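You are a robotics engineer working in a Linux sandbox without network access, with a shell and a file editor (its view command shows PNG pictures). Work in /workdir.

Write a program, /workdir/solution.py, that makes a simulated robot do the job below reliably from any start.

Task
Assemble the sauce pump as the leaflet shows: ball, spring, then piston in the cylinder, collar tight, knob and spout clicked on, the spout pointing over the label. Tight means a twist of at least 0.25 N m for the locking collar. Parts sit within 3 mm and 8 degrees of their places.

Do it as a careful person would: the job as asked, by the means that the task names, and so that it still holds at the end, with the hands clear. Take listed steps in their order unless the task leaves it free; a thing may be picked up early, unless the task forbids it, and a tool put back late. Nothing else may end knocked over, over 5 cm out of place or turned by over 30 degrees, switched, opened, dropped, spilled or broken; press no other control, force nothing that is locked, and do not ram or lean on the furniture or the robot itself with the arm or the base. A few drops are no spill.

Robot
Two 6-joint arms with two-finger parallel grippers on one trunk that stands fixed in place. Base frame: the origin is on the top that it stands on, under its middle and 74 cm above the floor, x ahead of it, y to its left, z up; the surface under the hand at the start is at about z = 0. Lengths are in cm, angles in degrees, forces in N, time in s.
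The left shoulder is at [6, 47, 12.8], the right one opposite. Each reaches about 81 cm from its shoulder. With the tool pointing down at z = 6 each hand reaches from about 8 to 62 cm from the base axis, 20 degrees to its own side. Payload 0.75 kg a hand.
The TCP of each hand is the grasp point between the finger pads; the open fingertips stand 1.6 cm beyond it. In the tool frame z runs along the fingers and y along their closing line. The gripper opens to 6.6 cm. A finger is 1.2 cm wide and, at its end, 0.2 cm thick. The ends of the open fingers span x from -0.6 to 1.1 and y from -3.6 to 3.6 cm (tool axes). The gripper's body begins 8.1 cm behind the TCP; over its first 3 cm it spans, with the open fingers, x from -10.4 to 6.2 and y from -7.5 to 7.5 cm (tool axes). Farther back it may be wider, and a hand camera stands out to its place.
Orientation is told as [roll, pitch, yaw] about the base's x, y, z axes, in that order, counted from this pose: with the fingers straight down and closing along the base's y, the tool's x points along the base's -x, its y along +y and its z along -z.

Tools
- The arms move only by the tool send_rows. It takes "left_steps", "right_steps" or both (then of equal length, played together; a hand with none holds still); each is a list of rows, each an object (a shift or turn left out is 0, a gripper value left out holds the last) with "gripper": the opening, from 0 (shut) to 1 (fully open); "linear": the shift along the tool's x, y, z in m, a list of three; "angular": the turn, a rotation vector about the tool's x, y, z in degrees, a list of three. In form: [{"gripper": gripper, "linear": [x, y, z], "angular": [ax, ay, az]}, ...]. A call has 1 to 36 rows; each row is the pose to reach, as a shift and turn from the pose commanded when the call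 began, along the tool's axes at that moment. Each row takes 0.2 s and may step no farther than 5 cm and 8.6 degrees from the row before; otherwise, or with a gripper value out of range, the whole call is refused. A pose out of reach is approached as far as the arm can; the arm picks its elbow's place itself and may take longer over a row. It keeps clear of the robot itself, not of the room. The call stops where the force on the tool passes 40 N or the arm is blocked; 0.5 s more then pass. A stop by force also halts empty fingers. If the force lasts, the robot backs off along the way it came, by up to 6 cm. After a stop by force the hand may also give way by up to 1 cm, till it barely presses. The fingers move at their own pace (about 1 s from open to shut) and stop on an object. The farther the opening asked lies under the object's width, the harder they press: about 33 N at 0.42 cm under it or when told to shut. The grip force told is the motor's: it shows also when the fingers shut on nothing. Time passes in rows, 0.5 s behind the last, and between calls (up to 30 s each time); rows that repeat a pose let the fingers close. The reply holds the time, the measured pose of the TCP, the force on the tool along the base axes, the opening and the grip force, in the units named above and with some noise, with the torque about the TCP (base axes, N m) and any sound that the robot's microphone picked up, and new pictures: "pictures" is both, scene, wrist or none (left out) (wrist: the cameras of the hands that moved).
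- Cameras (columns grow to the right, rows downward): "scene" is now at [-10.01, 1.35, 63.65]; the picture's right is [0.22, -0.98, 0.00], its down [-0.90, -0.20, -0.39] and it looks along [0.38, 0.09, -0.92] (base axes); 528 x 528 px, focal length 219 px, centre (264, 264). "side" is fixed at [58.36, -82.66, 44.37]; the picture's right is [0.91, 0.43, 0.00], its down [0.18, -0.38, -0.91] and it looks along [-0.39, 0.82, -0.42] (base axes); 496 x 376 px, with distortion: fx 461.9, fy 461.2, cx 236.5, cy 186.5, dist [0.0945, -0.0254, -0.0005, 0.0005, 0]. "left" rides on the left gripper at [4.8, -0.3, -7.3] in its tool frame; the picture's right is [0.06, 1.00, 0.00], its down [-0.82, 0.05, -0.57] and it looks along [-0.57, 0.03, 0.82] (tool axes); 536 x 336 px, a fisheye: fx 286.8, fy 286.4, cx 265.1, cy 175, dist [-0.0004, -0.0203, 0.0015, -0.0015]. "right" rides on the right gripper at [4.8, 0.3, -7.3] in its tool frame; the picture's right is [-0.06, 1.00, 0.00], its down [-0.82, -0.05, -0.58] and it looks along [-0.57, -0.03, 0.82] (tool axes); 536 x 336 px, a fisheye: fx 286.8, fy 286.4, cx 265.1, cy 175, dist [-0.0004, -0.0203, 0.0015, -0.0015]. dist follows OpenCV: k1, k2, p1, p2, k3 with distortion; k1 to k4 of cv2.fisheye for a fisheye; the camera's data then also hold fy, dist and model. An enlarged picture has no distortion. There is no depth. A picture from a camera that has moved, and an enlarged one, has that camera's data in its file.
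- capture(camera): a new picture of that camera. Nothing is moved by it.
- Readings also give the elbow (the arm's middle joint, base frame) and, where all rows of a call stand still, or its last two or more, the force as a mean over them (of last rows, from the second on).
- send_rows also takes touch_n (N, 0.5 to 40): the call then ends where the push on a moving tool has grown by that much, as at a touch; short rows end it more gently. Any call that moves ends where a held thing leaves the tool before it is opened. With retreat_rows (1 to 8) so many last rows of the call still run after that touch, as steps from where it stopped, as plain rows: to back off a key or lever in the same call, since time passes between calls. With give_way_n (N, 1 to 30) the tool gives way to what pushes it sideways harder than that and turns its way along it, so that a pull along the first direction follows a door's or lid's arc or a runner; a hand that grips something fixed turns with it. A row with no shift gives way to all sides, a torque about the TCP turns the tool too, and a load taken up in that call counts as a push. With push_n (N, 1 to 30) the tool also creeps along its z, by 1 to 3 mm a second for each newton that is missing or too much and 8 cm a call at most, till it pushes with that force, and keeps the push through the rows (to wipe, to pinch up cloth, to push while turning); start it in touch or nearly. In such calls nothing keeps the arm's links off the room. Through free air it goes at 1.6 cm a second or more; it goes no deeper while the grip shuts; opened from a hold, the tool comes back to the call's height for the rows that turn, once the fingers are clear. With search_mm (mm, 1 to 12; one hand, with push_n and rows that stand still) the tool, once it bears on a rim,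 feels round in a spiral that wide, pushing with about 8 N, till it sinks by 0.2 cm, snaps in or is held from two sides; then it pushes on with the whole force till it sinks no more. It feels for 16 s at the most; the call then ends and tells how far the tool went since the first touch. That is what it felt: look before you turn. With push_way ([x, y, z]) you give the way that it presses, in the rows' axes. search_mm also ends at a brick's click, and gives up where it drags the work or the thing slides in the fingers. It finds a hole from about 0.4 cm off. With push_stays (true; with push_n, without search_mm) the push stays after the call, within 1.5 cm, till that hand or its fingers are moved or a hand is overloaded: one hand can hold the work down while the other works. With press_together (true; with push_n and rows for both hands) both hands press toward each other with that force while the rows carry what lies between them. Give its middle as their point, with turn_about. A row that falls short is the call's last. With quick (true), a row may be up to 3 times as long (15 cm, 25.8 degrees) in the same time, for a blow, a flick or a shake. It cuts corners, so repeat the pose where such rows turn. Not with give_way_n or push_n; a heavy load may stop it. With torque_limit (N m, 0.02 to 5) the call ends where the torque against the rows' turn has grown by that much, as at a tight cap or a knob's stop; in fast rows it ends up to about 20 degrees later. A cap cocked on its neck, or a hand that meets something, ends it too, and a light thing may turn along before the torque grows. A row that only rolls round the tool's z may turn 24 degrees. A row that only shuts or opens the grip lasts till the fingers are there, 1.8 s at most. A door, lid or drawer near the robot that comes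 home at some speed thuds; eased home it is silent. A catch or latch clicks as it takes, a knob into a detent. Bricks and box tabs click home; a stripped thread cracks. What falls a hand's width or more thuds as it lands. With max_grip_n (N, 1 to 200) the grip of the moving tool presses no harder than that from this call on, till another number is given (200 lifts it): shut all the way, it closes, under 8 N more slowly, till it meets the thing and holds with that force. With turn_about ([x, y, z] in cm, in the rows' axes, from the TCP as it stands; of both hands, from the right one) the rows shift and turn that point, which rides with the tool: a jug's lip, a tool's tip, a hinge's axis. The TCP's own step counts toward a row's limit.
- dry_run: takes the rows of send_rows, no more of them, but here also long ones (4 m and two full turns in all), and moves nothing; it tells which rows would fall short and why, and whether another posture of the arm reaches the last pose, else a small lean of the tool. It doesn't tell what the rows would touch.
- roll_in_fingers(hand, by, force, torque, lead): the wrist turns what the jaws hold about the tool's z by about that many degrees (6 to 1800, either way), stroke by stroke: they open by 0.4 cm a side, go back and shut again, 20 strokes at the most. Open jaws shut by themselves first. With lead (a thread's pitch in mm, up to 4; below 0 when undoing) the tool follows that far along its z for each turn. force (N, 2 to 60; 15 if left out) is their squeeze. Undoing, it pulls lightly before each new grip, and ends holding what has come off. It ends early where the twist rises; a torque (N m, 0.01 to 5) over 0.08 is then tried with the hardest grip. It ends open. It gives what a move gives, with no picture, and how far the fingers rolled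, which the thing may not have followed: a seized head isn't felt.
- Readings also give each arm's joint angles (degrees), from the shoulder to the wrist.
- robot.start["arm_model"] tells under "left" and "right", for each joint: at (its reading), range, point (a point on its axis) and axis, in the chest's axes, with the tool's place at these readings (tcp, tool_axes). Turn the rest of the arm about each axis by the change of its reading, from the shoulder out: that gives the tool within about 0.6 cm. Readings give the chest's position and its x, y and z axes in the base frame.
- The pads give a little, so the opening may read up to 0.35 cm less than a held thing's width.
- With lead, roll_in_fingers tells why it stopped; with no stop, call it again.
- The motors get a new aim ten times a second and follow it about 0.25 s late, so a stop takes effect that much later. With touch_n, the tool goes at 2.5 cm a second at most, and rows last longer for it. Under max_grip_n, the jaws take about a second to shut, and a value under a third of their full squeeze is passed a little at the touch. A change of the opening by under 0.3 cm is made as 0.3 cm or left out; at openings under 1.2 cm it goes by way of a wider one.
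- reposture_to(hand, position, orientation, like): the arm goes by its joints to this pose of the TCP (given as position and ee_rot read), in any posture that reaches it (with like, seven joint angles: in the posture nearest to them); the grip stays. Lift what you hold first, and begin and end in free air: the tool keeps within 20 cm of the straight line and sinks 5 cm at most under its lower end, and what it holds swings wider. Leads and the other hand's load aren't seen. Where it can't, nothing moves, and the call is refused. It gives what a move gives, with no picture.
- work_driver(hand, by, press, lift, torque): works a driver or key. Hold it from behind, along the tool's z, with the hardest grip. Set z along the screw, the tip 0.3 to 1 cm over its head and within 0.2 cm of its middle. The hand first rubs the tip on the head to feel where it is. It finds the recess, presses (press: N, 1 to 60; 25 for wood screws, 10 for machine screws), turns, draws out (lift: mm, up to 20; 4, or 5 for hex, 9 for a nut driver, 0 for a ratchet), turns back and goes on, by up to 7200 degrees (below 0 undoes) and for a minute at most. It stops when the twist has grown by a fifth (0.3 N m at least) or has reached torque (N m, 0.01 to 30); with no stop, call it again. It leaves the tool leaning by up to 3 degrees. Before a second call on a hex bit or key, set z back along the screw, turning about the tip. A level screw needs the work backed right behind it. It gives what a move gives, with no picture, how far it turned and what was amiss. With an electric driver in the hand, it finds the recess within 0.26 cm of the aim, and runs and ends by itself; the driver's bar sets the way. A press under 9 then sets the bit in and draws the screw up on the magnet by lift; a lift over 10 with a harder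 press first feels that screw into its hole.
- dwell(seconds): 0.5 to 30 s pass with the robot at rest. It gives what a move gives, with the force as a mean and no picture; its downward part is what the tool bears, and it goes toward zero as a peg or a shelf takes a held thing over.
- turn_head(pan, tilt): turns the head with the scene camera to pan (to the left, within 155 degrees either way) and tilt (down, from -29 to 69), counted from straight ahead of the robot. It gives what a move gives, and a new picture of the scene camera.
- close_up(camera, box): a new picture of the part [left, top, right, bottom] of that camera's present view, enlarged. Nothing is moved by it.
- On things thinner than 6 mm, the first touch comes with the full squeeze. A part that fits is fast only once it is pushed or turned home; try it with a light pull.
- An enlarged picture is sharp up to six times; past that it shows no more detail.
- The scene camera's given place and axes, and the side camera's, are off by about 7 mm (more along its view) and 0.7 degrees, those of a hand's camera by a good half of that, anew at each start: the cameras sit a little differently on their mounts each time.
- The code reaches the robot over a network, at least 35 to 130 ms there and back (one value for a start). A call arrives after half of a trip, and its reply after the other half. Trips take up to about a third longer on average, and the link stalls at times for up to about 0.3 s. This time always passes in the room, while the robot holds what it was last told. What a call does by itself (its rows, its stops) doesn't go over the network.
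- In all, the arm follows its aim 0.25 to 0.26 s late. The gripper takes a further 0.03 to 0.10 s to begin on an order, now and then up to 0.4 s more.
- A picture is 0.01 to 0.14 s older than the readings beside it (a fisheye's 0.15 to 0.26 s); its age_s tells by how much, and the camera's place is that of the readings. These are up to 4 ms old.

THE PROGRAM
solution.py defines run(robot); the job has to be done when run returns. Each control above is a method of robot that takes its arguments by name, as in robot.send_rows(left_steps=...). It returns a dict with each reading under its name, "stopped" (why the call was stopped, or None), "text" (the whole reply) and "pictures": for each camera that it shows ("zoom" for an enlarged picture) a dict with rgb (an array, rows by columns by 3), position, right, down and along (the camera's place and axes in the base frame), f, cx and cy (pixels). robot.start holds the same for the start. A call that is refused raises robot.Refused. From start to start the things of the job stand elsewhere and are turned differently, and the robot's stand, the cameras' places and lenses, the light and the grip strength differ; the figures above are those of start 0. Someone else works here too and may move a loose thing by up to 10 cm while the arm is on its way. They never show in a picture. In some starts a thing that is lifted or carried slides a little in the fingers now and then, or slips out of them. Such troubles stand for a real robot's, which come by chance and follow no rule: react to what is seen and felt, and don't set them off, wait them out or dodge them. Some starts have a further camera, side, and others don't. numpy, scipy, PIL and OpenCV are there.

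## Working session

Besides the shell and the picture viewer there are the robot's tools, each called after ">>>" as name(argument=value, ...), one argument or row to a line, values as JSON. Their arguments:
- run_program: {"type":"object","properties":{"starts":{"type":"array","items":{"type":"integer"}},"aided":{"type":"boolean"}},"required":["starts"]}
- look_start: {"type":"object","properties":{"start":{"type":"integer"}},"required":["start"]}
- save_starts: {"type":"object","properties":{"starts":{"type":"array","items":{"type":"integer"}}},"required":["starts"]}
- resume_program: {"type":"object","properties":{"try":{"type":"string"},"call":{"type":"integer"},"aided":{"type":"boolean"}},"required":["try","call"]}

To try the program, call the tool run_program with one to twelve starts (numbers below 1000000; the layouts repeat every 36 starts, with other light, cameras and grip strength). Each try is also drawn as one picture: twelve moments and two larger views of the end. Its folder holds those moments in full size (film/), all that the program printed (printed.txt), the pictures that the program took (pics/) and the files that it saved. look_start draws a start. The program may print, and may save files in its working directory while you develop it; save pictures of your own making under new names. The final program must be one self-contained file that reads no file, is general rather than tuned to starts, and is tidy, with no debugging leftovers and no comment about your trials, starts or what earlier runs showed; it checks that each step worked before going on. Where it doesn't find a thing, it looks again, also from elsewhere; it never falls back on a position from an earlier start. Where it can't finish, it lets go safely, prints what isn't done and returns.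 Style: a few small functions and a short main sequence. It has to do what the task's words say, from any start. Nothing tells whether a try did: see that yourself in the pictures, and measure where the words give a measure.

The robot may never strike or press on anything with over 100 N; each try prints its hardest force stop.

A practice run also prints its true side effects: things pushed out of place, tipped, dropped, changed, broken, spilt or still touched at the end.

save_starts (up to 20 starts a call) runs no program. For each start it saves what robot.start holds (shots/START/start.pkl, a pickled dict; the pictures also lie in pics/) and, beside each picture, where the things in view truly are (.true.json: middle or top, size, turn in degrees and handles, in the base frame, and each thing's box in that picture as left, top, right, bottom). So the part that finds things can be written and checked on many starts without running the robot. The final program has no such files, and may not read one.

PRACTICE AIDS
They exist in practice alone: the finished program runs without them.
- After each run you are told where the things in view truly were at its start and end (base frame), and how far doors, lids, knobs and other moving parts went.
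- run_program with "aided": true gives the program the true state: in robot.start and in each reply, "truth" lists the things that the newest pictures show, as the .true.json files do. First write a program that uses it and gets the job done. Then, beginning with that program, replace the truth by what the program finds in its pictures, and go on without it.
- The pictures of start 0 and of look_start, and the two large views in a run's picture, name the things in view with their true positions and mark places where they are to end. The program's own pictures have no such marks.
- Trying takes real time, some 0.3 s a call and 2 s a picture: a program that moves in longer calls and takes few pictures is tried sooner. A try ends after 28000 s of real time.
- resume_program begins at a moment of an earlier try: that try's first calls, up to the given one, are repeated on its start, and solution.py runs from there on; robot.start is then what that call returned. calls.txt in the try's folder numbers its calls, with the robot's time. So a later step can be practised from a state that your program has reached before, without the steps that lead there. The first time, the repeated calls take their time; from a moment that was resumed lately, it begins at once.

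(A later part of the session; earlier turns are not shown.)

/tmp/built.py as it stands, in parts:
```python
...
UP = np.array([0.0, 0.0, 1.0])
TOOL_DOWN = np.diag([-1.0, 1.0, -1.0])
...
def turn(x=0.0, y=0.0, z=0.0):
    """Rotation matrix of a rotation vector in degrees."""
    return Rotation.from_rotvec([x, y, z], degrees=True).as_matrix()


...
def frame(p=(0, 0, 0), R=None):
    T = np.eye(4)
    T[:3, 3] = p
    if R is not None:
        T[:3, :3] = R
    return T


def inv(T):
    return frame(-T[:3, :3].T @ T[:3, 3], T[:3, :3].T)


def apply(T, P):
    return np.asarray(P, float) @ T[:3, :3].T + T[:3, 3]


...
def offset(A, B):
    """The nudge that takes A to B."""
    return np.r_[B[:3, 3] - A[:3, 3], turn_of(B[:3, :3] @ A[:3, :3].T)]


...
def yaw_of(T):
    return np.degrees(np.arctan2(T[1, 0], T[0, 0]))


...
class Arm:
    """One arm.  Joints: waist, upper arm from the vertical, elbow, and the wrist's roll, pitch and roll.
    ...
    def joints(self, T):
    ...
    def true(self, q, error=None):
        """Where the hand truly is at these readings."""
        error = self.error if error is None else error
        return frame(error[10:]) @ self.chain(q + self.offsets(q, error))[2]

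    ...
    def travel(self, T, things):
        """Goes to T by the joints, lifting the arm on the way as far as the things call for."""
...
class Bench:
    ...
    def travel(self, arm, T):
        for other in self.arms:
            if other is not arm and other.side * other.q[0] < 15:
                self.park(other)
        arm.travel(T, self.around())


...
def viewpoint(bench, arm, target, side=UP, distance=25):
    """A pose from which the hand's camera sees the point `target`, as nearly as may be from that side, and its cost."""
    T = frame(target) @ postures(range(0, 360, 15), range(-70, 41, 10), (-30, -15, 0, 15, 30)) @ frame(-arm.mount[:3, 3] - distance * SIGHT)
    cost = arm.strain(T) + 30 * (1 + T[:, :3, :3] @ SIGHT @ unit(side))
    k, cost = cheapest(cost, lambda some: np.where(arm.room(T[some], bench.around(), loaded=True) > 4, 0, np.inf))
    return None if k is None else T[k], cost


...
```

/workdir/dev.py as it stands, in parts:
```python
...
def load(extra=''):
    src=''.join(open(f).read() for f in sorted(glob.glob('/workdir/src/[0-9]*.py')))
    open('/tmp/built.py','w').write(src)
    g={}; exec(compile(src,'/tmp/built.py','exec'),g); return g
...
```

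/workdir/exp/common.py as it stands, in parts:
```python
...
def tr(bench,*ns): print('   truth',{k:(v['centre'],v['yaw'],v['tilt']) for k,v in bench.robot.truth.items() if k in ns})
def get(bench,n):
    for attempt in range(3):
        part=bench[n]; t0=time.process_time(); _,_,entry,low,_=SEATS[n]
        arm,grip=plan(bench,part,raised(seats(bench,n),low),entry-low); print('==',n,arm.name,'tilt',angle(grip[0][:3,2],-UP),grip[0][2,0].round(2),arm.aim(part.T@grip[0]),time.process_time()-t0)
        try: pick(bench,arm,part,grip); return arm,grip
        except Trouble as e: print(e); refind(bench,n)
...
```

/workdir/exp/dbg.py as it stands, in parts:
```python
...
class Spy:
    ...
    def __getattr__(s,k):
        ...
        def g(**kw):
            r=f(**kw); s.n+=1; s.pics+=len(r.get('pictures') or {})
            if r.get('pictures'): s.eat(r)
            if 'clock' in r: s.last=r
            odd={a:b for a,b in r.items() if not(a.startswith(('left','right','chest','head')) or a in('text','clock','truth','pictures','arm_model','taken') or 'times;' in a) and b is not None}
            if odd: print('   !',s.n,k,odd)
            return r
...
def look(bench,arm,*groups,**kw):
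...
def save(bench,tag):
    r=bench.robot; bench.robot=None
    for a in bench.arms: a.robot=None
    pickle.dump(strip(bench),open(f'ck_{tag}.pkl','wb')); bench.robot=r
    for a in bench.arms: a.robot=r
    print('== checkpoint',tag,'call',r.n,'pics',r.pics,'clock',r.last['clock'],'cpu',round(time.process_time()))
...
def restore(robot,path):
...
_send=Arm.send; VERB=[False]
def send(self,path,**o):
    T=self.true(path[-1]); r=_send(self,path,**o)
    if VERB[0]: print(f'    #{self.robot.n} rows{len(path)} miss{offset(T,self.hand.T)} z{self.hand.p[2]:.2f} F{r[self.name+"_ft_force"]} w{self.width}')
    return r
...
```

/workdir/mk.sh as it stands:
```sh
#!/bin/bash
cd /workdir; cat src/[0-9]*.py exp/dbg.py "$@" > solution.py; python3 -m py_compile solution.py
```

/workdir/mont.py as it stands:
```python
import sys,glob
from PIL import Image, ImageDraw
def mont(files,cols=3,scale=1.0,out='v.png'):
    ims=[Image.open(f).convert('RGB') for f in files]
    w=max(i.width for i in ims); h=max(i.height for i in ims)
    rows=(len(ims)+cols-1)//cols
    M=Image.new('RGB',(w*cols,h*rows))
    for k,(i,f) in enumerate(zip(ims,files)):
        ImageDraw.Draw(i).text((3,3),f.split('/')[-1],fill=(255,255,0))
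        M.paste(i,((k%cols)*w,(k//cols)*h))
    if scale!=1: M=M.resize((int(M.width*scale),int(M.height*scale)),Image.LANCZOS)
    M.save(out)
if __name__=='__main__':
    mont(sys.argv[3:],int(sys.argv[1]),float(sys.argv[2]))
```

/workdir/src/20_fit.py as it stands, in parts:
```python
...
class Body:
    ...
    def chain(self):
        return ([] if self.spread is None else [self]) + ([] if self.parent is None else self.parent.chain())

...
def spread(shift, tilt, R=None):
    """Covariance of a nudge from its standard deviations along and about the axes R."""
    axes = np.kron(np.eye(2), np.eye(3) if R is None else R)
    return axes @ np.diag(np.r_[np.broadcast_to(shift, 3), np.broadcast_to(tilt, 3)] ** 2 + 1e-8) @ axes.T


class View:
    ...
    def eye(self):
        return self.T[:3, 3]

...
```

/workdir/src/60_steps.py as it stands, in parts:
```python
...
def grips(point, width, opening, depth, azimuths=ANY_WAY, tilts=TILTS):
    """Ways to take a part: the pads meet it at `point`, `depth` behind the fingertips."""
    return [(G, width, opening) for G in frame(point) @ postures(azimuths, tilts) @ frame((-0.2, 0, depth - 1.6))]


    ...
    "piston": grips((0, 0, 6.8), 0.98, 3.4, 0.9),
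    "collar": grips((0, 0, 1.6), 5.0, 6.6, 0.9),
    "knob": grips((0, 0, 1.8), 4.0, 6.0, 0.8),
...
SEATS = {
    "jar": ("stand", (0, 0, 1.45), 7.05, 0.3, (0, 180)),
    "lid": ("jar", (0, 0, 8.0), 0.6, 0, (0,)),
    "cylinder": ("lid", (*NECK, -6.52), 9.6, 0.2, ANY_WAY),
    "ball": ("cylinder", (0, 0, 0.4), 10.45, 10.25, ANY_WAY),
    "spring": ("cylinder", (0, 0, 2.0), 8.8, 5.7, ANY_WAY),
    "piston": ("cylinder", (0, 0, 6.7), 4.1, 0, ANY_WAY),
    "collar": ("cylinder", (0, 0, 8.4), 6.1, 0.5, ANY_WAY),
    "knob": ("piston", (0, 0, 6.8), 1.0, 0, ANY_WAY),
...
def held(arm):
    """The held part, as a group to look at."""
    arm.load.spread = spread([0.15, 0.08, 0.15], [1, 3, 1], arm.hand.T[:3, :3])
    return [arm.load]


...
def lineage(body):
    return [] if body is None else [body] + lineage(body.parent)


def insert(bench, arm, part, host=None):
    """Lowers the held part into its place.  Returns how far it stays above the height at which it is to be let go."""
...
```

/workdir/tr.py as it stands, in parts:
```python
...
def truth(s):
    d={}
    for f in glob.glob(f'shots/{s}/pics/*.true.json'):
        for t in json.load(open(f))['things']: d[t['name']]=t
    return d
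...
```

```bash
cd /workdir; sed -i "s/or 'times;' in a)/or 'times;' in a or a.startswith(('stops so','stopped in')))/" exp/dbg.py; grep -v "stops so far': '[0-9], the hardest at [0-9]* N'}" runs/019_start3/printed.txt | sed -n 10,60p | cut -c1-250; echo; sed -n 11,36p runs/019_start7/printed.txt | cut -c1-250;  python3 mont.py 4 0.6 runs/019_start3/look0{08,09,10,13,14,15,18,19,20}.jpg runs/019_start7/look0{25,30,35}.jpg
```

```text
[ 1.18  0.01 -0.07 -3.82 -2.56 -4.19 -0.02 -0.02 -0.21 -0.12 -0.93  0.29 -0.18]
== checkpoint cal call 34 pics 7 clock 82.5 cpu 2
== jar right tilt 10.000000000649868 -0.17 [ 68.13  53.3   41.66  10.44  80.22 -37.72] 0.032293650000000174
 look6 #38 r ok hand[ 0.05  0.03 -0.08  0.17  0.34 -0.  ] 0.2s jar:0.76/247[-0.02  0.04 -0.01] t0/0
 look7 #40 r ok hand[-0.    0.04  0.03  0.24 -0.47 -0.04] 0.2s jar:0.70/214[ 0.07  0.1  -0.06] t0/0
width 0.13 in hand [ 0.09  0.1   0.33 -0.17  0.2  -0.47]
 look8 #51 r ok hand[-0.22  0.06  0.17  0.65  0.12 -0.04] 0.2s stand:0.76/144[ 0.17 -0.06 -0.  ] t0/0 jar:0.71/103[-0.12 -0.03  0.2 ] t2/1
 look9 #60 r ok hand[-0.04  0.04  0.    0.28  0.04 -0.2 ] 0.2s jar:0.69/103[-0.11  0.08  0.21] t1/1 stand:0.65/59[ 0.16 -0.03 -0.  ] t0/0
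left 3.6299213955734206 67
 look10 #71 r ok hand[-0.03 -0.09 -0.1  -0.25  0.09 -0.01] 0.2s jar:0.74/105[0.24 0.08 0.22] t3/0 stand:0.95/47[0.12 0.21 0.  ] t0/0
   seat [ 0.26 -0.1   0.12] 3.2239102593890747
   truth {'stand': ([27.3, -7.4, 4.3], -78.0, 0), 'jar': ([27.2, -7.3, 5.7], -77.0, 0)}
== checkpoint jar call 71 pics 12 clock 125.8 cpu 4
== lid left tilt 20.000000000314866 -0.34 [-54.79   0.65 135.05  28.15  37.35 -89.84] 0.04847512999999992
 look11 #82 l ok hand[-0.04 -0.04  0.02 -0.15  0.03 -0.08] 0.2s lid:0.76/212[0.06 0.29 0.  ] t0/0
 look12 #85 l ok hand[-0.01  0.01  0.03 -0.03  0.02 -0.09] 0.1s lid:0.75/198[ 0.06  0.31 -0.01] t0/0
width 3.68 in hand [-0.06 -0.    0.03  0.09 -0.2  -0.22]
 look13 #96 l ok hand[ 0.11 -0.22  0.2  -0.64 -0.88 -1.15] 0.3s jar:0.69/42[ 0.29 -0.11  0.22] t3/0 stand:0.74/9[0.15 0.07 0.  ] t0/0 lid:0.70/176[ 0.08 -0.26  0.52] t1/0
 look14 #102 l ok hand[ 0.04 -0.06  0.05 -0.    0.    0.  ] 0.2s lid:0.73/177[-0.01 -0.22  0.63] t0/1 jar:0.00/0[ 0.29 -0.11  0.22] t3/0 stand:0.00/0[0.15 0.07 0.  ] t0/0
left 0.8898967108569877 107
 look15 #110 l ok hand[ 0.19  0.07 -0.33  0.41  0.38  0.24] 0.2s lid:0.70/201[ 0.01 -0.14  0.37] t3/3 jar:0.94/17[ 0.11 -0.18  0.26] t3/0 stand:0.00/0[-0.02  0.01  0.02] t0/0
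   seat [0.   0.25 0.37] 5.04521491661424
   truth {'stand': ([27.3, -7.4, 4.3], -78.0, 0), 'lid': ([27.5, -7.1, 11.2], -74.0, 3)}
== checkpoint lid call 110 pics 17 clock 186.4 cpu 8
== cylinder right tilt 20.000000000314866 -0.34 [44.63 41.9  58.6   6.14 63.16 -4.3 ] 0.14945022999999935
 look16 #121 r ok hand[ 0.03 -0.14 -0.21 -0.68  0.1   0.12] 0.2s cylinder:0.82/341[-0.01 -0.01  0.  ] t0/0
 look17 #125 r ok hand[ 0.06  0.   -0.03 -0.02 -0.01  0.01] 0.2s cylinder:0.84/356[-0.01 -0.03  0.  ] t0/0
width 3.41 in hand [ 0.14 -0.08  0.25  0.12  0.13 -0.17]
 look18 #136 r ok hand[ 0.05  0.02  0.07  0.11 -0.17  0.17] 0.5s lid:0.82/152[-0.01 -0.13  0.36] t3/3 jar:0.67/24[ 0.12 -0.17  0.26] t3/0 stand:0.48/39[0.06 0.02 0.01] t0/0 cylinder:0.80/358[ 0.01 -0.03  0.21] t1/1
 look19 #141 r ok hand[ 0.1  -0.03 -0.04 -0.08  0.02 -0.03] 0.4s cylinder:0.81/356[-0.   -0.12  0.22] t1/1 lid:0.93/67[-0.05 -0.12  0.37] t3/3 jar:0.00/0[ 0.09 -0.15  0.26] t3/0 stand:0.00/0[0.03 0.04 0.01] t0/0
left 9.130975883156022 145
 look20 #149 r FAIL hand[ 0.06  0.    0.   -0.01  0.   -0.  ] 0.4s cylinder:0.17/186[ 1.72  1.65 -7.98] t0/28 lid:0.99/48[-0.05 -0.12  0.37] t3/3 jar:0.00/0[ 0.09 -0.15  0.26] t3/0 stand:0.00/0[0.03 0.04 0.01] t0/0
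   seat [-0.05 -0.21  0.01] 3.2823360906943675
   truth {'stand': ([27.3, -7.4, 4.3], -78.0, 0), 'cylinder': ([27.7, -8.3, 17.0], -88.0, 28)}
== checkpoint cylinder call 149 pics 22 clock 244.4 cpu 12
== ball right tilt 0.00011459665254114654 0.0 [ 37.45  12.89 115.4    3.77  54.83  -2.25] 0.34317874999999987
 look21 #153 r ok hand[ 0.04 -0.03  0.28  0.09 -0.12  0.02] 0.1s ball:0.70/68[ 0.22  0.03 -0.02] t0/0
 look22 #155 r ok hand[ 0.04 -0.04 -0.06 -0.01 -0.01  0.01] 0.1s ball:0.75/68[ 0.22  0.04 -0.02] t0/0
   ! 163 send_rows {'stopped': 'stopped in row 1 (right hand): the force on the tool passed its limit at 49 N (the readings are from after the stop); the commanded pose is now the measured one', 'stops so far': '1, the hardest at 49 N', 'stopped in r
the right arm was stopped: stopped in row 1 (right hand): the force on the tool passed its limit at 49 N (the readings are from after the stop); the commanded pose is now the measured one
== ball right tilt 0.00011459665254114654 0.0 [ 37.48  13.31 115.58   3.78  54.42  -2.2 ] 0.29794928899999995
 look23 #173 r ok hand[ 0.02  0.01  0.17  0.08 -0.05 -0.01] 0.1s ball:0.69/68[ 0.29  0.1  -0.01] t0/0
 look24 #175 r ok hand[ 0.06 -0.02 -0.04  0.01 -0.01 -0.  ] 0.1s ball:0.73/68[ 0.28  0.09 -0.01] t0/0
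   ! 182 send_rows {'stopped': 'stopped in row 1 (right hand): the force on the tool passed its limit at 40 N (the readings are from after the stop); the commanded pose is now the measured one', 'stops so far': '2, the hardest at 49 N', 'stopped in r
the right arm was stopped: stopped in row 1 (right hand): the force on the tool passed its limit at 40 N (the readings are from after the stop); the commanded pose is now the measured one
== ball right tilt 0.00011459665254114654 0.0 [ 37.47  13.51 115.69   3.74  54.22  -2.2 ] 0.25617595000000115
 look25 #192 r ok hand[-0.02 -0.04  0.01 -0.06  0.12 -0.02] 0.1s ball:0.70/68[ 0.25  0.08 -0.  ] t0/0
 look26 #194 r ok hand[ 0.04 -0.03 -0.09 -0.01 -0.    0.01] 0.1s ball:0.73/68[0.23 0.08 0.  ] t0/0
   ! 201 send_rows {'stopped': 'stopped in row 1 (right hand): the force on the tool passed its limit at 45 N (the readings are from after the stop); the commanded pose is now the measured one', 'stops so far': '3, the hardest at 49 N', 'stopped in r
the right arm was stopped: stopped in row 1 (right hand): the force on the tool passed its limit at 45 N (the readings are from after the stop); the commanded pose is now the measured one
Traceback (most recent call last):

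== checkpoint cal call 34 pics 7 clock 82.6 cpu 2
== jar right tilt 20.000000000314866 -0.34 [47.73 52.52 45.45 -6.63 65.13 14.49] 0.03354049999999975
 look6 #38 r ok hand[ 0.03 -0.11 -0.12 -0.52  0.18  0.02] 0.2s jar:0.74/153[ 0.    0.15 -0.01] t0/0
 look7 #41 r ok hand[ 0.02  0.   -0.04 -0.08  0.02  0.01] 0.1s jar:0.81/110[-0.02  0.16  0.01] t0/0
width 0.15 in hand [ 0.05  0.07  0.06 -0.36  0.16 -0.03]
 look8 #52 r ok hand[-0.11  0.06 -0.32 -0.5   0.41  0.06] 0.2s stand:0.92/76[ 0.09 -0.21  0.  ] t0/0 jar:0.70/79[ 0.11 -0.06 -0.1 ] t1/1
 look9 #59 r ok hand[ 0.01  0.03 -0.   -0.   -0.01 -0.22] 0.2s jar:0.72/80[-0.   -0.1  -0.04] t0/1 stand:0.49/18[-0.01 -0.15  0.  ] t0/0
left 0.09968072701989605 71
 look10 #74 r ok hand[ 0.05  0.03  0.04  0.07  0.07 -0.04] 0.2s jar:0.71/145[-0.04 -0.31  0.01] t0/0 stand:0.77/57[-0.18 -0.09  0.  ] t0/0
   seat [ 0.03 -0.35 -0.1 ] 0.48590626586752705
   truth {'stand': ([20.3, -3.0, 4.3], 60.0, 0), 'jar': ([20.5, -2.9, 5.7], -120.0, 0)}
== checkpoint jar call 74 pics 12 clock 127.9 cpu 5
== lid left tilt 10.000000000649868 0.17 [-44.87  12.75 118.71  12.31  53.83  62.36] 0.06284285999999994
 look11 #83 l ok hand[ 0.03  0.14 -0.03  0.3   0.4  -0.05] 0.2s lid:0.73/204[0.01 0.18 0.  ] t0/0
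 look12 #86 l ok hand[ 0.07  0.09  0.06 -0.41 -0.02  0.06] 0.2s lid:0.81/192[ 0.01  0.1  -0.  ] t0/0
width 3.72 in hand [ 0.06  0.06  0.17 -0.23  0.07 -0.18]
 look13 #99 l ok hand[ 0.09 -0.14  0.63 -0.81 -0.09  0.04] 0.2s jar:0.74/39[-0.11 -0.23 -0.01] t0/0 stand:0.83/19[-0.24 -0.02 -0.01] t0/0 lid:0.81/157[-0.11 -0.    0.79] t1/0
 look14 #110 l ok hand[ 0.01  0.01 -0.01 -0.   -0.    0.  ] 0.2s lid:0.81/156[-0.14 -0.05  0.73] t3/2 jar:0.00/0[-0.11 -0.23 -0.01] t0/0 stand:0.00/0[-0.24 -0.02 -0.01] t0/0
left 0.6181660227671841 116
 look15 #119 l ok hand[ 0.01  0.02 -0.24  0.38  0.29 -0.05] 0.2s lid:0.83/201[-0.16  0.07  0.72] t1/0 jar:0.00/0[-0.05 -0.01  0.03] t0/0 stand:0.00/0[-0.28 -0.    0.01] t0/0
   seat [ 0.09 -0.01  0.64] 0.8264696552821921
   truth {'stand': ([20.3, -3.0, 4.3], 60.0, 0), 'lid': ([20.5, -3.2, 10.9], 61.0, 0)}
== checkpoint lid call 119 pics 17 clock 192.8 cpu 8
== cylinder right tilt 10.000000000649868 -0.17 [ 65.73  -0.67 114.5    9.    63.03 -69.18] 0.19148893999999927
 look16 #129 r ok hand[-0.22  0.18  0.15  0.28  0.52 -0.06] 0.3s cylinder:0.80/338[-0.29 -0.06 -0.01] t0/0
 look17 #132 r ok hand[-0.11  0.01 -0.03  0.03 -0.   -0.02] 0.2s cylinder:0.81/343[-0.32 -0.02 -0.01] t0/0
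```

View /workdir/v.png

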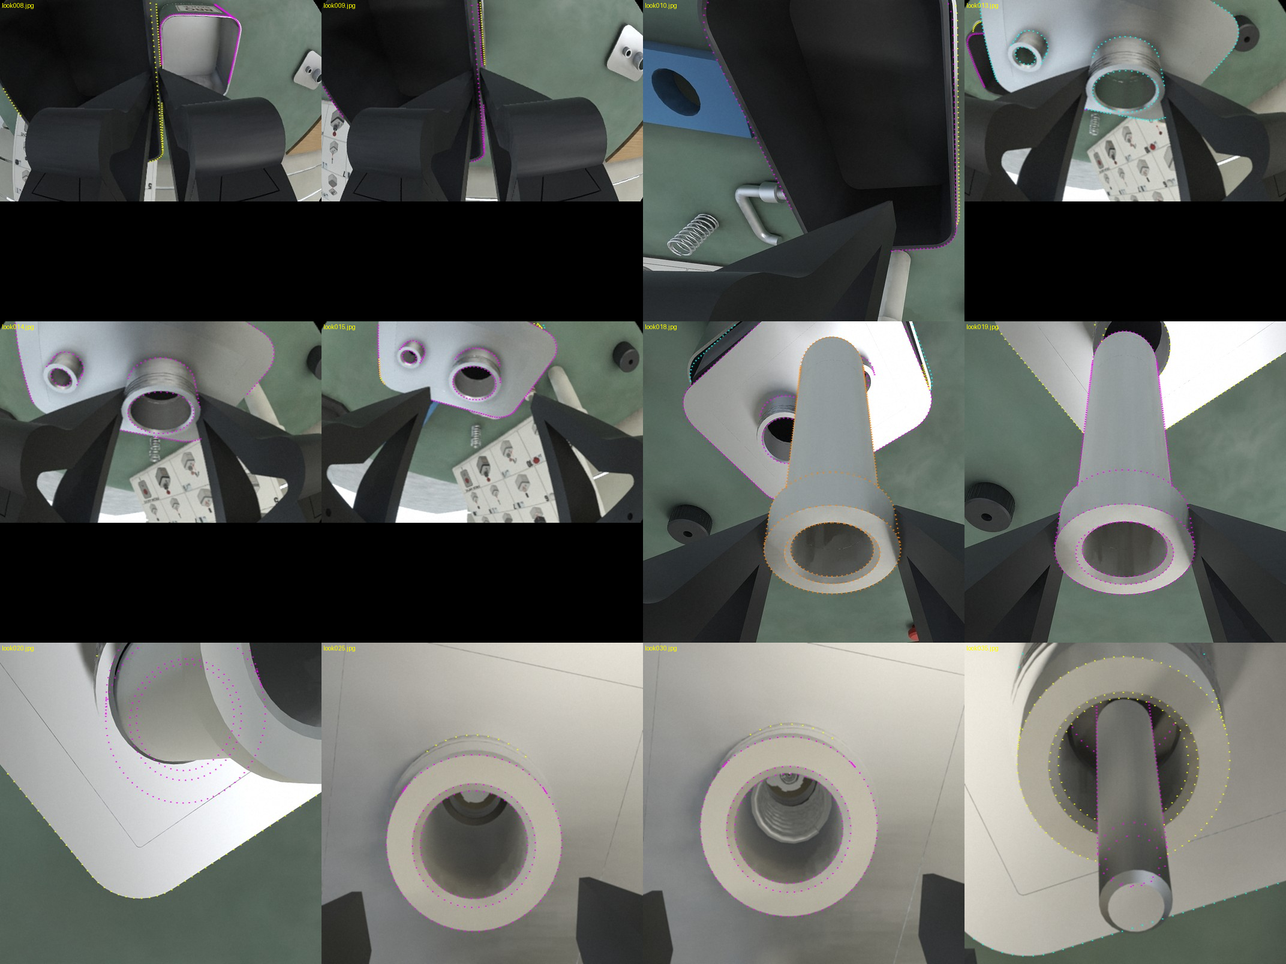

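```bash
cd /workdir; python3 - <<'EOF'
p='/workdir/src/60_steps.py'; s=open(p).read()
s=s.replace('(0, 0, 1.45), 7.05','(0, 0, 1.4), 7.1').replace('(0, 0, 8.0), 0.6','(0, 0, 7.97), 0.63').replace('-6.52)','-6.53)').replace('(0, 0, 2.0), 8.8, 5.7','(0, 0, 2.4), 8.4, 5.3').replace('(0, 0, 6.7), 4.1','(0, 0, 7.2), 3.6').replace('(0, 0, 8.4), 6.1, 0.5','(0, 0, 8.4), 6.4, 0.5')
s=s.replace('''    "collar": grips((0, 0, 1.6), 5.0, 6.6, 0.9),''','''    "collar": [(G @ frame((0.2, 0, 0)), w, o) for G, w, o in grips((0, 0, 1.6), 5.0, 6.6, 0.9, tilts=[0])],''')
open(p,'w').write(s)
p='/workdir/exp/dbg.py'; s=open(p).read()
a=s.index('def send(self')
s=s[:a]+'''MV=open('moves.txt','w')
def torques(arm):
    r=arm.reply; F=np.array(r[arm.name+'_ft_force']); M=np.array(r[arm.name+'_ft_torque']); e,w,t=arm.chain(arm.q); ax=e[:3,1]
    return np.array([(np.cross((t[:3,3]-p)/100,F)+M)@a for p,a in ((arm.shoulder,UP),(arm.shoulder,ax),(e[:3,3],ax))])
def send(self,path,**o):
    T=self.true(path[-1]); q0=self.q; r=_send(self,path,**o)
    line=f'    #{self.robot.n} {self.name[0]} {sys._getframe(2).f_code.co_name} rows{len(path)} miss{offset(T,self.hand.T)} z{self.hand.p[2]:.2f} F{r[self.name+"_ft_force"]} tau{torques(self)} ask{(path[-1]-q0)[:3]} got{(self.q-q0)[:3]} w{self.width}'
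    print(line,file=MV,flush=True)
    if VERB[0]: print(line)
    return r
Arm.send=send
'''
open(p,'w').write(s)
EOF
cat > exp/c1.py <<'EOF'
def run(robot):
    robot=Spy(robot); bench=restore(robot,'/workdir/runs/019_start7/ck_piston.pkl')
    for n in ('jar','lid','cylinder','ball','spring','piston'):
        b=bench[n]; b.local=frame(SEATS[n][1],turn(z=round(yaw_of(b.local)/180)*180)); b.spread=spread([0.05,0.05,0.02],[0.1,0.1,0.4])
    bench['piston'].spread=spread([0.05,0.05,0.1],2)
    for a in bench.arms[::-1]:
        a.cover=a.cover+np.eye(13)*0.3**2
        bench.travel(a,viewpoint(bench,a,bench['lid'].p,UP,27)[0]); look(bench,a,lineage(bench['piston'])[2:]+lineage(bench['piston'])[:2],margin=2)
    arm,grip=get(bench,'collar'); part=bench['collar']; VERB[0]=True
    print('width',arm.width,'in hand',offset(part.local,inv(grip[0]))); print('left',insert(bench,arm,part,'piston'),robot.n)
    look(bench,arm,held(arm)+lineage(bench['lid'])); tr(bench,'collar','piston')
    save(bench,'collar_on')
EOF
./mk.sh exp/common.py exp/c1.py
```

```text
(no output)
```

>>> resume_program(
  try="019_start7",
  call=262,
  aided=true,
)

```text
start 7: the program crashed; ended at 424 s after 14 calls; force stops 0; side effects: none; picture: runs/020_start7/film.png
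truly, at the start (base frame, cm): sauce pump stand middle [20.3, -3.0, 4.3], turned 60.0 degrees; sauce jar middle [43.8, 1.8, 4.3], turned -148.0 degrees; pump lid middle [26.3, 29.4, 1.6], turned -68.0 degrees; pump cylinder middle [14.6, -20.0, 5.4], turned 53.0 degrees; valve ball middle [28.5, -28.0, 2.8], turned -90.0 degrees; pump spring middle [38.3, -16.6, 2.4], turned -155.0 degrees; pump piston middle [41.8, -21.2, 3.9], turned 18.0 degrees; locking collar middle [24.3, 11.0, 1.4], turned -166.0 degrees; plunger knob middle [34.3, 17.0, 1.4], turned -161.0 degrees; pump spout middle [20.5, -31.6, 0.9], turned -20.0 degrees; leaflet middle [58.8, -31.1, 13.3], turned -89.0 degrees
truly, at the end (base frame, cm): sauce pump stand middle [20.3, -3.0, 4.3], turned 60.0 degrees; sauce jar middle [20.4, -3.1, 5.7], turned -119.0 degrees; pump lid middle [20.3, -3.3, 10.9], turned 61.0 degrees; pump cylinder middle [18.7, -2.4, 8.2], turned 41.0 degrees; valve ball middle [18.7, -2.4, 4.0], turned -45.0 degrees; pump spring middle [18.7, -2.3, 7.6], turned 26.0 degrees; pump piston middle [18.6, -2.4, 13.9], turned 121.0 degrees; locking collar middle [24.3, 11.0, 1.4], turned -166.0 degrees; plunger knob middle [34.3, 17.0, 1.4], turned -161.0 degrees; pump spout middle [20.5, -31.6, 0.9], turned -20.0 degrees; leaflet middle [58.8, -31.1, 13.3], turned -89.0 degrees
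 look0 #3 r ok hand[-0.21  0.46 -0.55 -0.22  0.08  0.02] 0.6s lid:0.74/192[-0.32  0.11  0.08] t0/0 jar:0.00/0[-0.41 -0.06  0.06] t0/0 stand:0.00/0[-0.31 -0.14  0.01] t0/0 piston:0.61/174[-0.22 -0.    0.11] t0/0 cylinder:0.69/173[-0.31  0.05  0.1 ] t0/0
 look1 #14 l ok hand[ 0.17 -0.01 -0.21  0.61 -0.28  0.39] 0.5s lid:0.84/233[-0.29  0.09  0.08] t0/0 jar:0.00/0[-0.39 -0.07  0.06] t0/0 stand:0.82/50[-0.3  -0.14  0.01] t0/0 piston:0.70/130[-0.25  0.05  0.12] t0/0 cylinder:0.75/202[-0.31  0.06  0.1 ] t0/0
Traceback (most recent call last):
  File "solution.py", line 1119, in run
    arm,grip=get(bench,'collar'); part=bench['collar']; VERB[0]=True
             ~~~^^^^^^^^^^^^^^^^
  File "solution.py", line 1090, in get
    arm,grip=plan(bench,part,raised(seats(bench,n),low),entry-low); print('==',n,arm.name,'tilt',angle(grip[0][:3,2],-UP),grip[0][2,0].round(2),arm.aim(part.T@grip[0]),time.process_time()-t0)
                                                                                 ^^^^^^^^
AttributeError: 'NoneType' object has no attribute 'name'
```

```bash
cd /workdir; cat > t1.py <<'EOF'
from dev import *
import tr
s=pickle.load(open('shots/7/start.pkl','rb'))
for n in ('left','right'): print(s['arm_model'][n]['range'],s['arm_model'][n]['at'])
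class R: start=s
arms=[Arm(R,n) for n in ('left','right')]; print(arms[0].links,arms[0].shoulder)
for k in range(36):
    t=tr.truth(k); st=t['stand'] if 'stand' in t else None
    if st is None: print(k,list(t)); continue
    T=frame(np.array(st['centre'])*[1,1,0],turn(z=st['yaw']))
    out=[]
    for p in (apply(T,(0,1.8,12.5)),apply(T,(0,-3.6,14))):
        out.append(p[:2].round(0)); 
        for a in arms:
            q=a.joints(frame(p,TOOL_DOWN)); out.append(f'{q[0]:4.0f}/{np.linalg.norm((p-a.shoulder)[:2]):3.0f}/{q[2]:3.0f}')
    print(k,*out)
EOF
python3 t1.py; cat tr.py
```

```text
[[-175.0, 175.0], [-104.0, 70.0], [0.0, 0.0], [2.0, 178.0], [-175.0, 175.0], [-105.0, 126.0], [-175.0, 175.0]] [51.11, 12.77, 0.0, 74.4, 0.05, 93.56, 51.0]
[[-175.0, 175.0], [-104.0, 70.0], [0.0, 0.0], [2.0, 178.0], [-175.0, 175.0], [-105.0, 126.0], [-175.0, 175.0]] [40.5, 6.99, 0.0, 82.16, -0.01, 91.5, 40.37]
[30.59 30.   19.98] [ 6.   47.   12.79]
0 ['sauce pump stand', 'sauce jar', 'pump lid', 'pump cylinder', 'valve ball', 'pump spring', 'pump piston', 'locking collar', 'plunger knob', 'pump spout', 'leaflet']
1 ['sauce pump stand', 'sauce jar', 'pump lid', 'pump cylinder', 'valve ball', 'pump spring', 'pump piston', 'locking collar', 'plunger knob', 'pump spout', 'leaflet']
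2 ['sauce pump stand', 'sauce jar', 'pump lid', 'pump cylinder', 'valve ball', 'pump spring', 'pump piston', 'locking collar', 'plunger knob', 'pump spout', 'leaflet']
3 ['sauce pump stand', 'sauce jar', 'pump lid', 'pump cylinder', 'valve ball', 'pump spring', 'pump piston', 'locking collar', 'plunger knob', 'pump spout', 'leaflet']
4 ['sauce pump stand', 'sauce jar', 'pump lid', 'pump cylinder', 'valve ball', 'pump spring', 'pump piston', 'locking collar', 'plunger knob', 'pump spout', 'leaflet']
5 ['sauce pump stand', 'sauce jar', 'pump lid', 'pump cylinder', 'valve ball', 'pump spring', 'pump piston', 'locking collar', 'plunger knob', 'pump spout', 'leaflet']
6 ['sauce pump stand', 'sauce jar', 'pump lid', 'pump cylinder', 'valve ball', 'pump spring', 'pump piston', 'locking collar', 'plunger knob', 'pump spout', 'leaflet']
7 ['sauce pump stand', 'sauce jar', 'pump lid', 'pump cylinder', 'valve ball', 'pump spring', 'pump piston', 'locking collar', 'plunger knob', 'pump spout', 'leaflet']
8 ['sauce pump stand', 'sauce jar', 'pump lid', 'pump cylinder', 'valve ball', 'pump spring', 'pump piston', 'locking collar', 'plunger knob', 'pump spout', 'leaflet']
9 ['sauce pump stand', 'sauce jar', 'pump lid', 'pump cylinder', 'valve ball', 'pump spring', 'pump piston', 'locking collar', 'plunger knob', 'pump spout', 'leaflet']
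10 ['sauce pump stand', 'sauce jar', 'pump lid', 'pump cylinder', 'valve ball', 'pump spring', 'pump piston', 'locking collar', 'plunger knob', 'pump spout', 'leaflet']
11 ['sauce pump stand', 'sauce jar', 'pump lid', 'pump cylinder', 'valve ball', 'pump spring', 'pump piston', 'locking collar', 'plunger knob', 'pump spout', 'leaflet']
12 ['sauce pump stand', 'sauce jar', 'pump lid', 'pump cylinder', 'valve ball', 'pump spring', 'pump piston', 'locking collar', 'plunger knob', 'pump spout', 'leaflet']
13 ['sauce pump stand', 'sauce jar', 'pump lid', 'pump cylinder', 'valve ball', 'pump spring', 'pump piston', 'locking collar', 'plunger knob', 'pump spout', 'leaflet']
14 ['sauce pump stand', 'sauce jar', 'pump lid', 'pump cylinder', 'valve ball', 'pump spring', 'pump piston', 'locking collar', 'plunger knob', 'pump spout', 'leaflet']
15 ['sauce pump stand', 'sauce jar', 'pump lid', 'pump cylinder', 'valve ball', 'pump spring', 'pump piston', 'locking collar', 'plunger knob', 'pump spout', 'leaflet']
16 ['sauce pump stand', 'sauce jar', 'pump lid', 'pump cylinder', 'valve ball', 'pump spring', 'pump piston', 'locking collar', 'plunger knob', 'pump spout', 'leaflet']
17 ['sauce pump stand', 'sauce jar', 'pump lid', 'pump cylinder', 'valve ball', 'pump spring', 'pump piston', 'locking collar', 'plunger knob', 'pump spout', 'leaflet']
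18 ['sauce pump stand', 'sauce jar', 'pump lid', 'pump cylinder', 'valve ball', 'pump spring', 'pump piston', 'locking collar', 'plunger knob', 'pump spout', 'leaflet']
19 ['sauce pump stand', 'sauce jar', 'pump lid', 'pump cylinder', 'valve ball', 'pump spring', 'pump piston', 'locking collar', 'plunger knob', 'pump spout', 'leaflet']
20 ['sauce pump stand', 'sauce jar', 'pump lid', 'pump cylinder', 'valve ball', 'pump spring', 'pump piston', 'locking collar', 'plunger knob', 'pump spout', 'leaflet']
21 ['sauce pump stand', 'sauce jar', 'pump lid', 'pump cylinder', 'valve ball', 'pump spring', 'pump piston', 'locking collar', 'plunger knob', 'pump spout', 'leaflet']
22 ['sauce pump stand', 'sauce jar', 'pump lid', 'pump cylinder', 'valve ball', 'pump spring', 'pump piston', 'locking collar', 'plunger knob', 'pump spout', 'leaflet']
23 ['sauce pump stand', 'sauce jar', 'pump lid', 'pump cylinder', 'valve ball', 'pump spring', 'pump piston', 'locking collar', 'plunger knob', 'pump spout', 'leaflet']
24 ['sauce pump stand', 'sauce jar', 'pump lid', 'pump cylinder', 'valve ball', 'pump spring', 'pump piston', 'locking collar', 'plunger knob', 'pump spout', 'leaflet']
25 ['sauce pump stand', 'sauce jar', 'pump lid', 'pump cylinder', 'valve ball', 'pump spring', 'pump piston', 'locking collar', 'plunger knob', 'pump spout', 'leaflet']
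26 ['sauce pump stand', 'sauce jar', 'pump lid', 'pump cylinder', 'valve ball', 'pump spring', 'pump piston', 'locking collar', 'plunger knob', 'pump spout', 'leaflet']
27 ['sauce pump stand', 'sauce jar', 'pump lid', 'pump cylinder', 'valve ball', 'pump spring', 'pump piston', 'locking collar', 'plunger knob', 'pump spout', 'leaflet']
28 ['sauce pump stand', 'sauce jar', 'pump lid', 'pump cylinder', 'valve ball', 'pump spring', 'pump piston', 'locking collar', 'plunger knob', 'pump spout', 'leaflet']
29 ['sauce pump stand', 'sauce jar', 'pump lid', 'pump cylinder', 'valve ball', 'pump spring', 'pump piston', 'locking collar', 'plunger knob', 'pump spout', 'leaflet']
30 ['sauce pump stand', 'sauce jar', 'pump lid', 'pump cylinder', 'valve ball', 'pump spring', 'pump piston', 'locking collar', 'plunger knob', 'pump spout', 'leaflet']
31 ['sauce pump stand', 'sauce jar', 'pump lid', 'pump cylinder', 'valve ball', 'pump spring', 'pump piston', 'locking collar', 'plunger knob', 'pump spout', 'leaflet']
32 ['sauce pump stand', 'sauce jar', 'pump lid', 'pump cylinder', 'valve ball', 'pump spring', 'pump piston', 'locking collar', 'plunger knob', 'pump spout', 'leaflet']
33 ['sauce pump stand', 'sauce jar', 'pump lid', 'pump cylinder', 'valve ball', 'pump spring', 'pump piston', 'locking collar', 'plunger knob', 'pump spout', 'leaflet']
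34 ['sauce pump stand', 'sauce jar', 'pump lid', 'pump cylinder', 'valve ball', 'pump spring', 'pump piston', 'locking collar', 'plunger knob', 'pump spout', 'leaflet']
35 ['sauce pump stand', 'sauce jar', 'pump lid', 'pump cylinder', 'valve ball', 'pump spring', 'pump piston', 'locking collar', 'plunger knob', 'pump spout', 'leaflet']
import json,glob,pickle
def truth(s):
    d={}
    for f in glob.glob(f'shots/{s}/pics/*.true.json'):
        for t in json.load(open(f))['things']: d[t['name']]=t
    return d
if __name__=='__main__':
    for s in range(36):
        d=truth(s); st=pickle.load(open(f'shots/{s}/start.pkl','rb'))
        print(s, list(st['pictures']), st['head pan, tilt'], st['pictures']['scene']['position'], st['pictures']['scene']['f'], st['chest position'], st['left_position'], st['right_position'])
        for n in ["sauce pump stand","sauce jar","pump lid","pump cylinder","valve ball","pump spring","pump piston","locking collar","plunger knob","pump spout","leaflet"]+[k for k in d if k not in ["sauce pump stand","sauce jar","pump lid","pump cylinder","valve ball","pump spring","pump piston","locking collar","plunger knob","pump spout","leaflet"]]:
            t=d.get(n)
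            print('    ',n, None if t is None else (t['centre'],t['size'],t['yaw'],t['tilt'],t['foot_top_z']))
```

```bash
cd /workdir; sed -i "s/st=t\['stand'\] if 'stand' in t else None/st=t['sauce pump stand']/" t1.py; python3 t1.py | tail -37; grep -l dry_run exp/*; grep -h -i "short\|self\|itself\|clear" runs/00[4-9]*/printed.txt runs/01[01]*/printed.txt | cut -c1-330 | sort | uniq -c | sort -rn | head -8
```

```text
[30.59 30.   19.98] [ 6.   47.   12.79]
0 [ 39. -13.]  -61/ 68/  0   46/ 48/ 63 [ 34. -11.]  -64/ 64/  0   52/ 46/ 68
1 [29. -3.]  -65/ 55/ 32   63/ 50/ 55 [29. -8.]  -68/ 60/  0   60/ 45/ 70
2 [20. -5.]  -74/ 54/ 37   71/ 44/ 73 [15. -4.]  -80/ 52/ 45   78/ 44/ 73
3 [29. -7.]  -67/ 59/  0   60/ 46/ 68 [24. -8.]  -72/ 58/  0   66/ 43/ 76
4 [ 11. -24.]  -86/ 71/  0   77/ 23/120 [ 13. -29.]  -85/ 77/  0   68/ 19/124
5 [22.  3.]  -70/ 47/ 65   72/ 52/ 45 [21.  8.]  -69/ 42/ 79   75/ 57/  0
6 [24. 11.]  -63/ 40/ 85   73/ 61/  0 [22.  6.]  -69/ 44/ 74   74/ 56/ 21
7 [19. -2.]  -75/ 51/ 52   74/ 47/ 67 [23. -5.]  -71/ 55/ 29   68/ 46/ 68
8 [19. -8.]  -77/ 56/ 19   72/ 41/ 82 [ 18. -13.]  -79/ 61/  0   70/ 36/ 93
9 [21. -3.]  -73/ 52/ 46   71/ 47/ 66 [23.  2.]  -69/ 48/ 61   71/ 52/ 43
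10 [ 19. -21.]  -80/ 70/  0   64/ 29/110 [ 15. -18.]  -83/ 65/  0   74/ 30/105
11 [31. -7.]  -65/ 59/  0   58/ 48/ 63 [26. -7.]  -70/ 57/  0   64/ 45/ 70
12 [18. -5.]  -77/ 54/ 38   74/ 43/ 77 [22. -2.]  -72/ 52/ 45   70/ 48/ 62
13 [15. -1.]  -80/ 49/ 60   79/ 47/ 65 [15.  5.]  -78/ 43/ 75   80/ 52/ 42
14 [18. -6.]  -77/ 55/ 34   74/ 43/ 79 [ 18. -12.]  -78/ 60/  0   71/ 37/ 90
15 [18. -3.]  -76/ 52/ 49   74/ 46/ 70 [17.  2.]  -76/ 46/ 66   77/ 51/ 50
16 [37. -9.]  -61/ 64/  0   50/ 49/ 58 [ 35. -14.]  -65/ 68/  0   49/ 44/ 73
17 [37. -9.]  -61/ 64/  0   51/ 49/ 59 [31. -8.]  -65/ 61/  0   57/ 47/ 65
18 [14. -1.]  -80/ 49/ 59   80/ 47/ 67 [15.  4.]  -78/ 44/ 73   80/ 52/ 44
19 [47.  2.]  -48/ 60/  0   51/ 64/  0 [52.  3.]  -44/ 64/  0   47/ 68/  0
20 [24. -7.]  -72/ 57/ 11   66/ 43/ 76 [27. -3.]  -67/ 54/ 33   65/ 49/ 57
21 [22. 32.]  -43/ 22/122   79/ 81/  0 [18. 28.]  -56/ 23/118   81/ 76/  0
22 [23. 14.]  -63/ 37/ 92   74/ 63/  0 [25.  9.]  -64/ 43/ 77   72/ 59/  0
23 [27.  9.]  -61/ 43/ 77   70/ 60/  0 [32.  9.]  -55/ 46/ 67   65/ 62/  0
24 [18. -4.]  -77/ 53/ 43   74/ 44/ 74 [22. -1.]  -71/ 51/ 50   71/ 49/ 57
25 [24.  7.]  -66/ 44/ 75   72/ 57/ 10 [20. 10.]  -70/ 39/ 85   77/ 59/  0
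26 [29. 12.]  -57/ 42/ 81   69/ 64/  0 [24. 12.]  -63/ 39/ 86   74/ 62/  0
27 [21. 26.]  -55/ 26/115   78/ 74/  0 [15. 26.]  -66/ 23/118   83/ 74/  0
28 [33. 10.]  -54/ 46/ 68   64/ 63/  0 [38. 12.]  -47/ 47/ 62   62/ 67/  0
29 [22. -0.]  -71/ 50/ 55   71/ 50/ 56 [28.  0.]  -65/ 52/ 45   65/ 52/ 45
30 [26. -3.]  -69/ 54/ 37   66/ 48/ 62 [22.  1.]  -71/ 49/ 56   71/ 50/ 52
31 [15. -7.]  -81/ 55/ 32   77/ 41/ 83 [20. -5.]  -75/ 54/ 31   71/ 44/ 73
32 [22. -5.]  -73/ 55/ 33   69/ 45/ 73 [ 24. -10.]  -73/ 60/  0   64/ 41/ 82
33 [ 34. -11.]  -64/ 65/  0   51/ 46/ 70 [ 39. -14.]  -61/ 69/  0   45/ 47/ 63
34 [25.  2.]  -67/ 48/ 61   69/ 53/ 43 [19.  2.]  -73/ 47/ 63   75/ 51/ 50
35 [40.  9.]  -48/ 51/ 49   58/ 65/  0 [46.  8.]  -44/ 55/ 23   54/ 68/  0
exp/e5.py
      1 right hand out of reach, approached as far as the arm can: row 5 (row 5: the arm would meet the robot's body; short by 0.5 cm and 1.0 degrees)
      1 right hand out of reach, approached as far as the arm can: row 1 (row 1: the arm would meet the robot's body; short by 2.5 cm and 2.0 degrees)
      1 [60, 0, 20] [ 0.  0. 80.] -> right hand would fall short: row 1 (row 1: the arm is stretched; short by 18.3 cm and 14.0 degrees; no clear posture reaches the last pose from here) ['right hand would fall short']
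      1 [6, -25, 8] [ 0.  0. 80.] -> right hand would fall short: row 1 (row 1: the arm would meet the robot's body; short by 7.4 cm and 9.0 degrees; no clear posture reaches the last pose from here; it does with the tool turned by [2.0, 15.0, 1.0] degrees about the base axes) ['right hand would fall short']
      1 [15, 0, 20] [ 0.  0. 80.] -> right hand would fall short: row 1 (row 1: the arm would meet the robot's body; short by 3.8 cm and 5.0 degrees; no clear posture reaches the last pose from here; it does with the tool turned by [2.0, 15.0, 1.0] degrees about the base axes) ['right hand would fall short']
      1 [12, 0, 10] [ 0.  0. 80.] -> right hand would fall short: row 1 (row 1: the arm would meet the robot's body; short by 8.0 cm and 9.0 degrees; no clear posture reaches the last pose from here; it does with the tool turned by [5.0, 30.0, 1.0] degrees about the base axes) ['right hand would fall short']
      1 [10, -20, 20] [ 0.  0. 80.] -> right hand would fall short: row 1 (row 1: the arm would meet the robot's body; short by 2.8 cm and 6.0 degrees; no clear posture reaches the last pose from here; it does with the tool turned by [-9.0, 12.0, 0.0] degrees about the base axes) ['right hand would fall short']
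      1 [0, -15, 8] [ 0.  0. 80.] -> right hand would fall short: row 1 (row 1: the arm would meet the robot's body; short by 15.4 cm and 16.0 degrees; no clear posture reaches the last pose from here) ['right hand would fall short']
```

```bash
cd /workdir; python3 - <<'EOF'
p='/workdir/src/60_steps.py'; s=open(p).read()
s=s.replace('''    "collar": [(G @ frame((0.2, 0, 0)), w, o) for G, w, o in grips((0, 0, 1.6), 5.0, 6.6, 0.9, tilts=[0])],''','''    "collar": grips((0, 0, 1.6), 5.0, 6.6, 0.9),''')
open(p,'w').write(s)
EOF
./mk.sh exp/common.py exp/c1.py
```

```text
(no output)
```

>>> resume_program(
  try="019_start7",
  call=262,
  aided=true,
)

```text
start 7: the program ran to its end; ended at 468 s after 47 calls; force stops 0; side effects: pump collar is still touched; picture: runs/021_start7/film.png
truly, at the start (base frame, cm): sauce pump stand middle [20.3, -3.0, 4.3], turned 60.0 degrees; sauce jar middle [43.8, 1.8, 4.3], turned -148.0 degrees; pump lid middle [26.3, 29.4, 1.6], turned -68.0 degrees; pump cylinder middle [14.6, -20.0, 5.4], turned 53.0 degrees; valve ball middle [28.5, -28.0, 2.8], turned -90.0 degrees; pump spring middle [38.3, -16.6, 2.4], turned -155.0 degrees; pump piston middle [41.8, -21.2, 3.9], turned 18.0 degrees; locking collar middle [24.3, 11.0, 1.4], turned -166.0 degrees; plunger knob middle [34.3, 17.0, 1.4], turned -161.0 degrees; pump spout middle [20.5, -31.6, 0.9], turned -20.0 degrees; leaflet middle [58.8, -31.1, 13.3], turned -89.0 degrees
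truly, at the end (base frame, cm): sauce pump stand middle [20.3, -3.0, 4.3], turned 60.0 degrees; sauce jar middle [20.4, -3.1, 5.7], turned -119.0 degrees; pump lid middle [20.3, -3.3, 10.9], turned 61.0 degrees; pump cylinder middle [18.7, -2.4, 8.2], turned 41.0 degrees; pump piston middle [18.6, -2.4, 13.9], turned 121.0 degrees; locking collar middle [18.9, -2.1, 17.0], turned -179.0 degrees; plunger knob middle [34.3, 17.0, 1.4], turned -161.0 degrees; pump spout middle [20.5, -31.6, 0.9], turned -20.0 degrees; leaflet middle [58.8, -31.1, 13.3], turned -89.0 degrees
9  20.65] got[ -3.38 -10.49  20.24] w4.9
    #35 l move rows1 miss[-0.16  0.05 -0.04 -0.15 -0.03 -0.15] z22.59 F[8.2, -21.0, 7.5] tau[ 1.27 -1.33 -5.5 ] ask[ 0.08 -1.3   0.41] got[-0.05 -1.67  1.09] w4.9
    #36 l move rows1 miss[-0.11  0.01 -0.12 -0.01 -0.04 -0.05] z21.68 F[3.7, -12.4, 6.4] tau[ 0.13 -1.77 -3.78] ask[0.13 0.12 1.32] got[ 0.01 -0.05  1.8 ] w4.9
    #37 l sink rows1 miss[ 0.05 -0.   -0.04 -0.   -0.03  0.37] z21.20 F[4.6, -12.1, 6.1] tau[ 0.59 -1.7  -3.77] ask[0.13 0.03 0.8 ] got[ 0.14 -0.04  0.99] w4.9
    #38 l sink rows1 miss[ 0.06 -0.    0.24 -0.29  0.23 -0.23] z21.19 F[3.4, -9.3, 5.4] tau[ 0.45 -1.81 -3.26] ask[-0.02  0.02  0.45] got[0.19 0.03 0.06] w4.9
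    #39 l sink rows1 miss[ 0.12  0.09 -0.08  0.19  0.15  0.08] z20.86 F[5.9, -10.6, 5.3] tau[ 1.3  -1.41 -3.4 ] ask[-0.2  -0.01  0.41] got[-0.01  0.04  0.49] w4.9
 look5 #40 l ok hand[ 0.14  0.05 -0.12  0.04 -0.04 -0.06] 0.6s collar:0.73/261[-0.2  -0.    0.32] t0/0 piston:0.78/44[-0.05  0.21  0.1 ] t1/0 cylinder:0.75/157[-0.19  0.14  0.09] t0/0 lid:0.90/65[-0.14  0.16  0.09] t0/0 jar:0.00/0[-0.26  0.    0.07] t0/0 stand:0.00/0[-0.18 -0.07  0.02] t0/0
    #41 l move rows1 miss[-0.13 -0.13  0.11  0.26 -0.07  0.04] z20.52 F[8.8, -20.5, 5.6] tau[ 1.56 -0.87 -5.33] ask[-0.38 -0.38  1.25] got[-0.65 -0.02  0.4 ] w4.9
    #42 l move rows1 miss[-0.15 -0.09 -0.05  0.06 -0.14  0.02] z20.36 F[8.0, -20.7, 5.7] tau[ 1.17 -0.95 -5.4 ] ask[ 0.27 -0.36  0.85] got[ 0.   -0.29  0.79] w4.9
    #43 l move rows1 miss[ 0.02 -0.01 -0.03 -0.22  0.13 -0.08] z20.38 F[7.9, -19.8, 5.4] tau[ 1.21 -0.88 -5.18] ask[ 0.27 -0.07  0.06] got[ 0.37 -0.13  0.26] w4.9
    #44 l sink rows1 miss[ 0.    0.07  0.11 -0.08  0.12  0.02] z19.49 F[8.9, -20.3, 4.3] tau[ 1.66 -0.44 -5.16] ask[-0.11 -0.02  1.89] got[-0.02 -0.2   1.98] w4.9
    #45 l sink rows1 miss[ 0.11 -0.01  0.1  -0.13 -0.36  0.29] z18.59 F[4.6, -9.3, 5.6] tau[ 0.97 -1.92 -3.48] ask[-0.09  0.17  1.61] got[-0.1   0.01  1.64] w4.9
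    #46 l sink rows1 miss[ 0.04  0.06  0.45 -0.2  -0.31 -0.19] z18.04 F[3.9, -6.1, 5.9] tau[ 1.03 -2.3  -3.  ] ask[0.01 0.22 1.6 ] got[ 0.   -0.09  1.22] w4.9
left 4.135139085714371 46
 look6 #47 l ok hand[ 0.16  0.08 -0.13  0.13  0.03  0.05] 0.4s collar:0.74/261[-0.21 -0.02  0.19] t0/0 lid:0.78/93[-0.16  0.1   0.11] t0/0 jar:0.00/0[-0.28 -0.06  0.09] t0/0 stand:0.00/0[-0.2  -0.13  0.03] t0/0
   truth {'piston': ([18.6, -2.4, 13.9], 121.0, 0), 'collar': ([18.9, -2.1, 17.0], -179.0, 0)}
== checkpoint collar_on call 47 pics 7 clock 467.5 cpu 6
```

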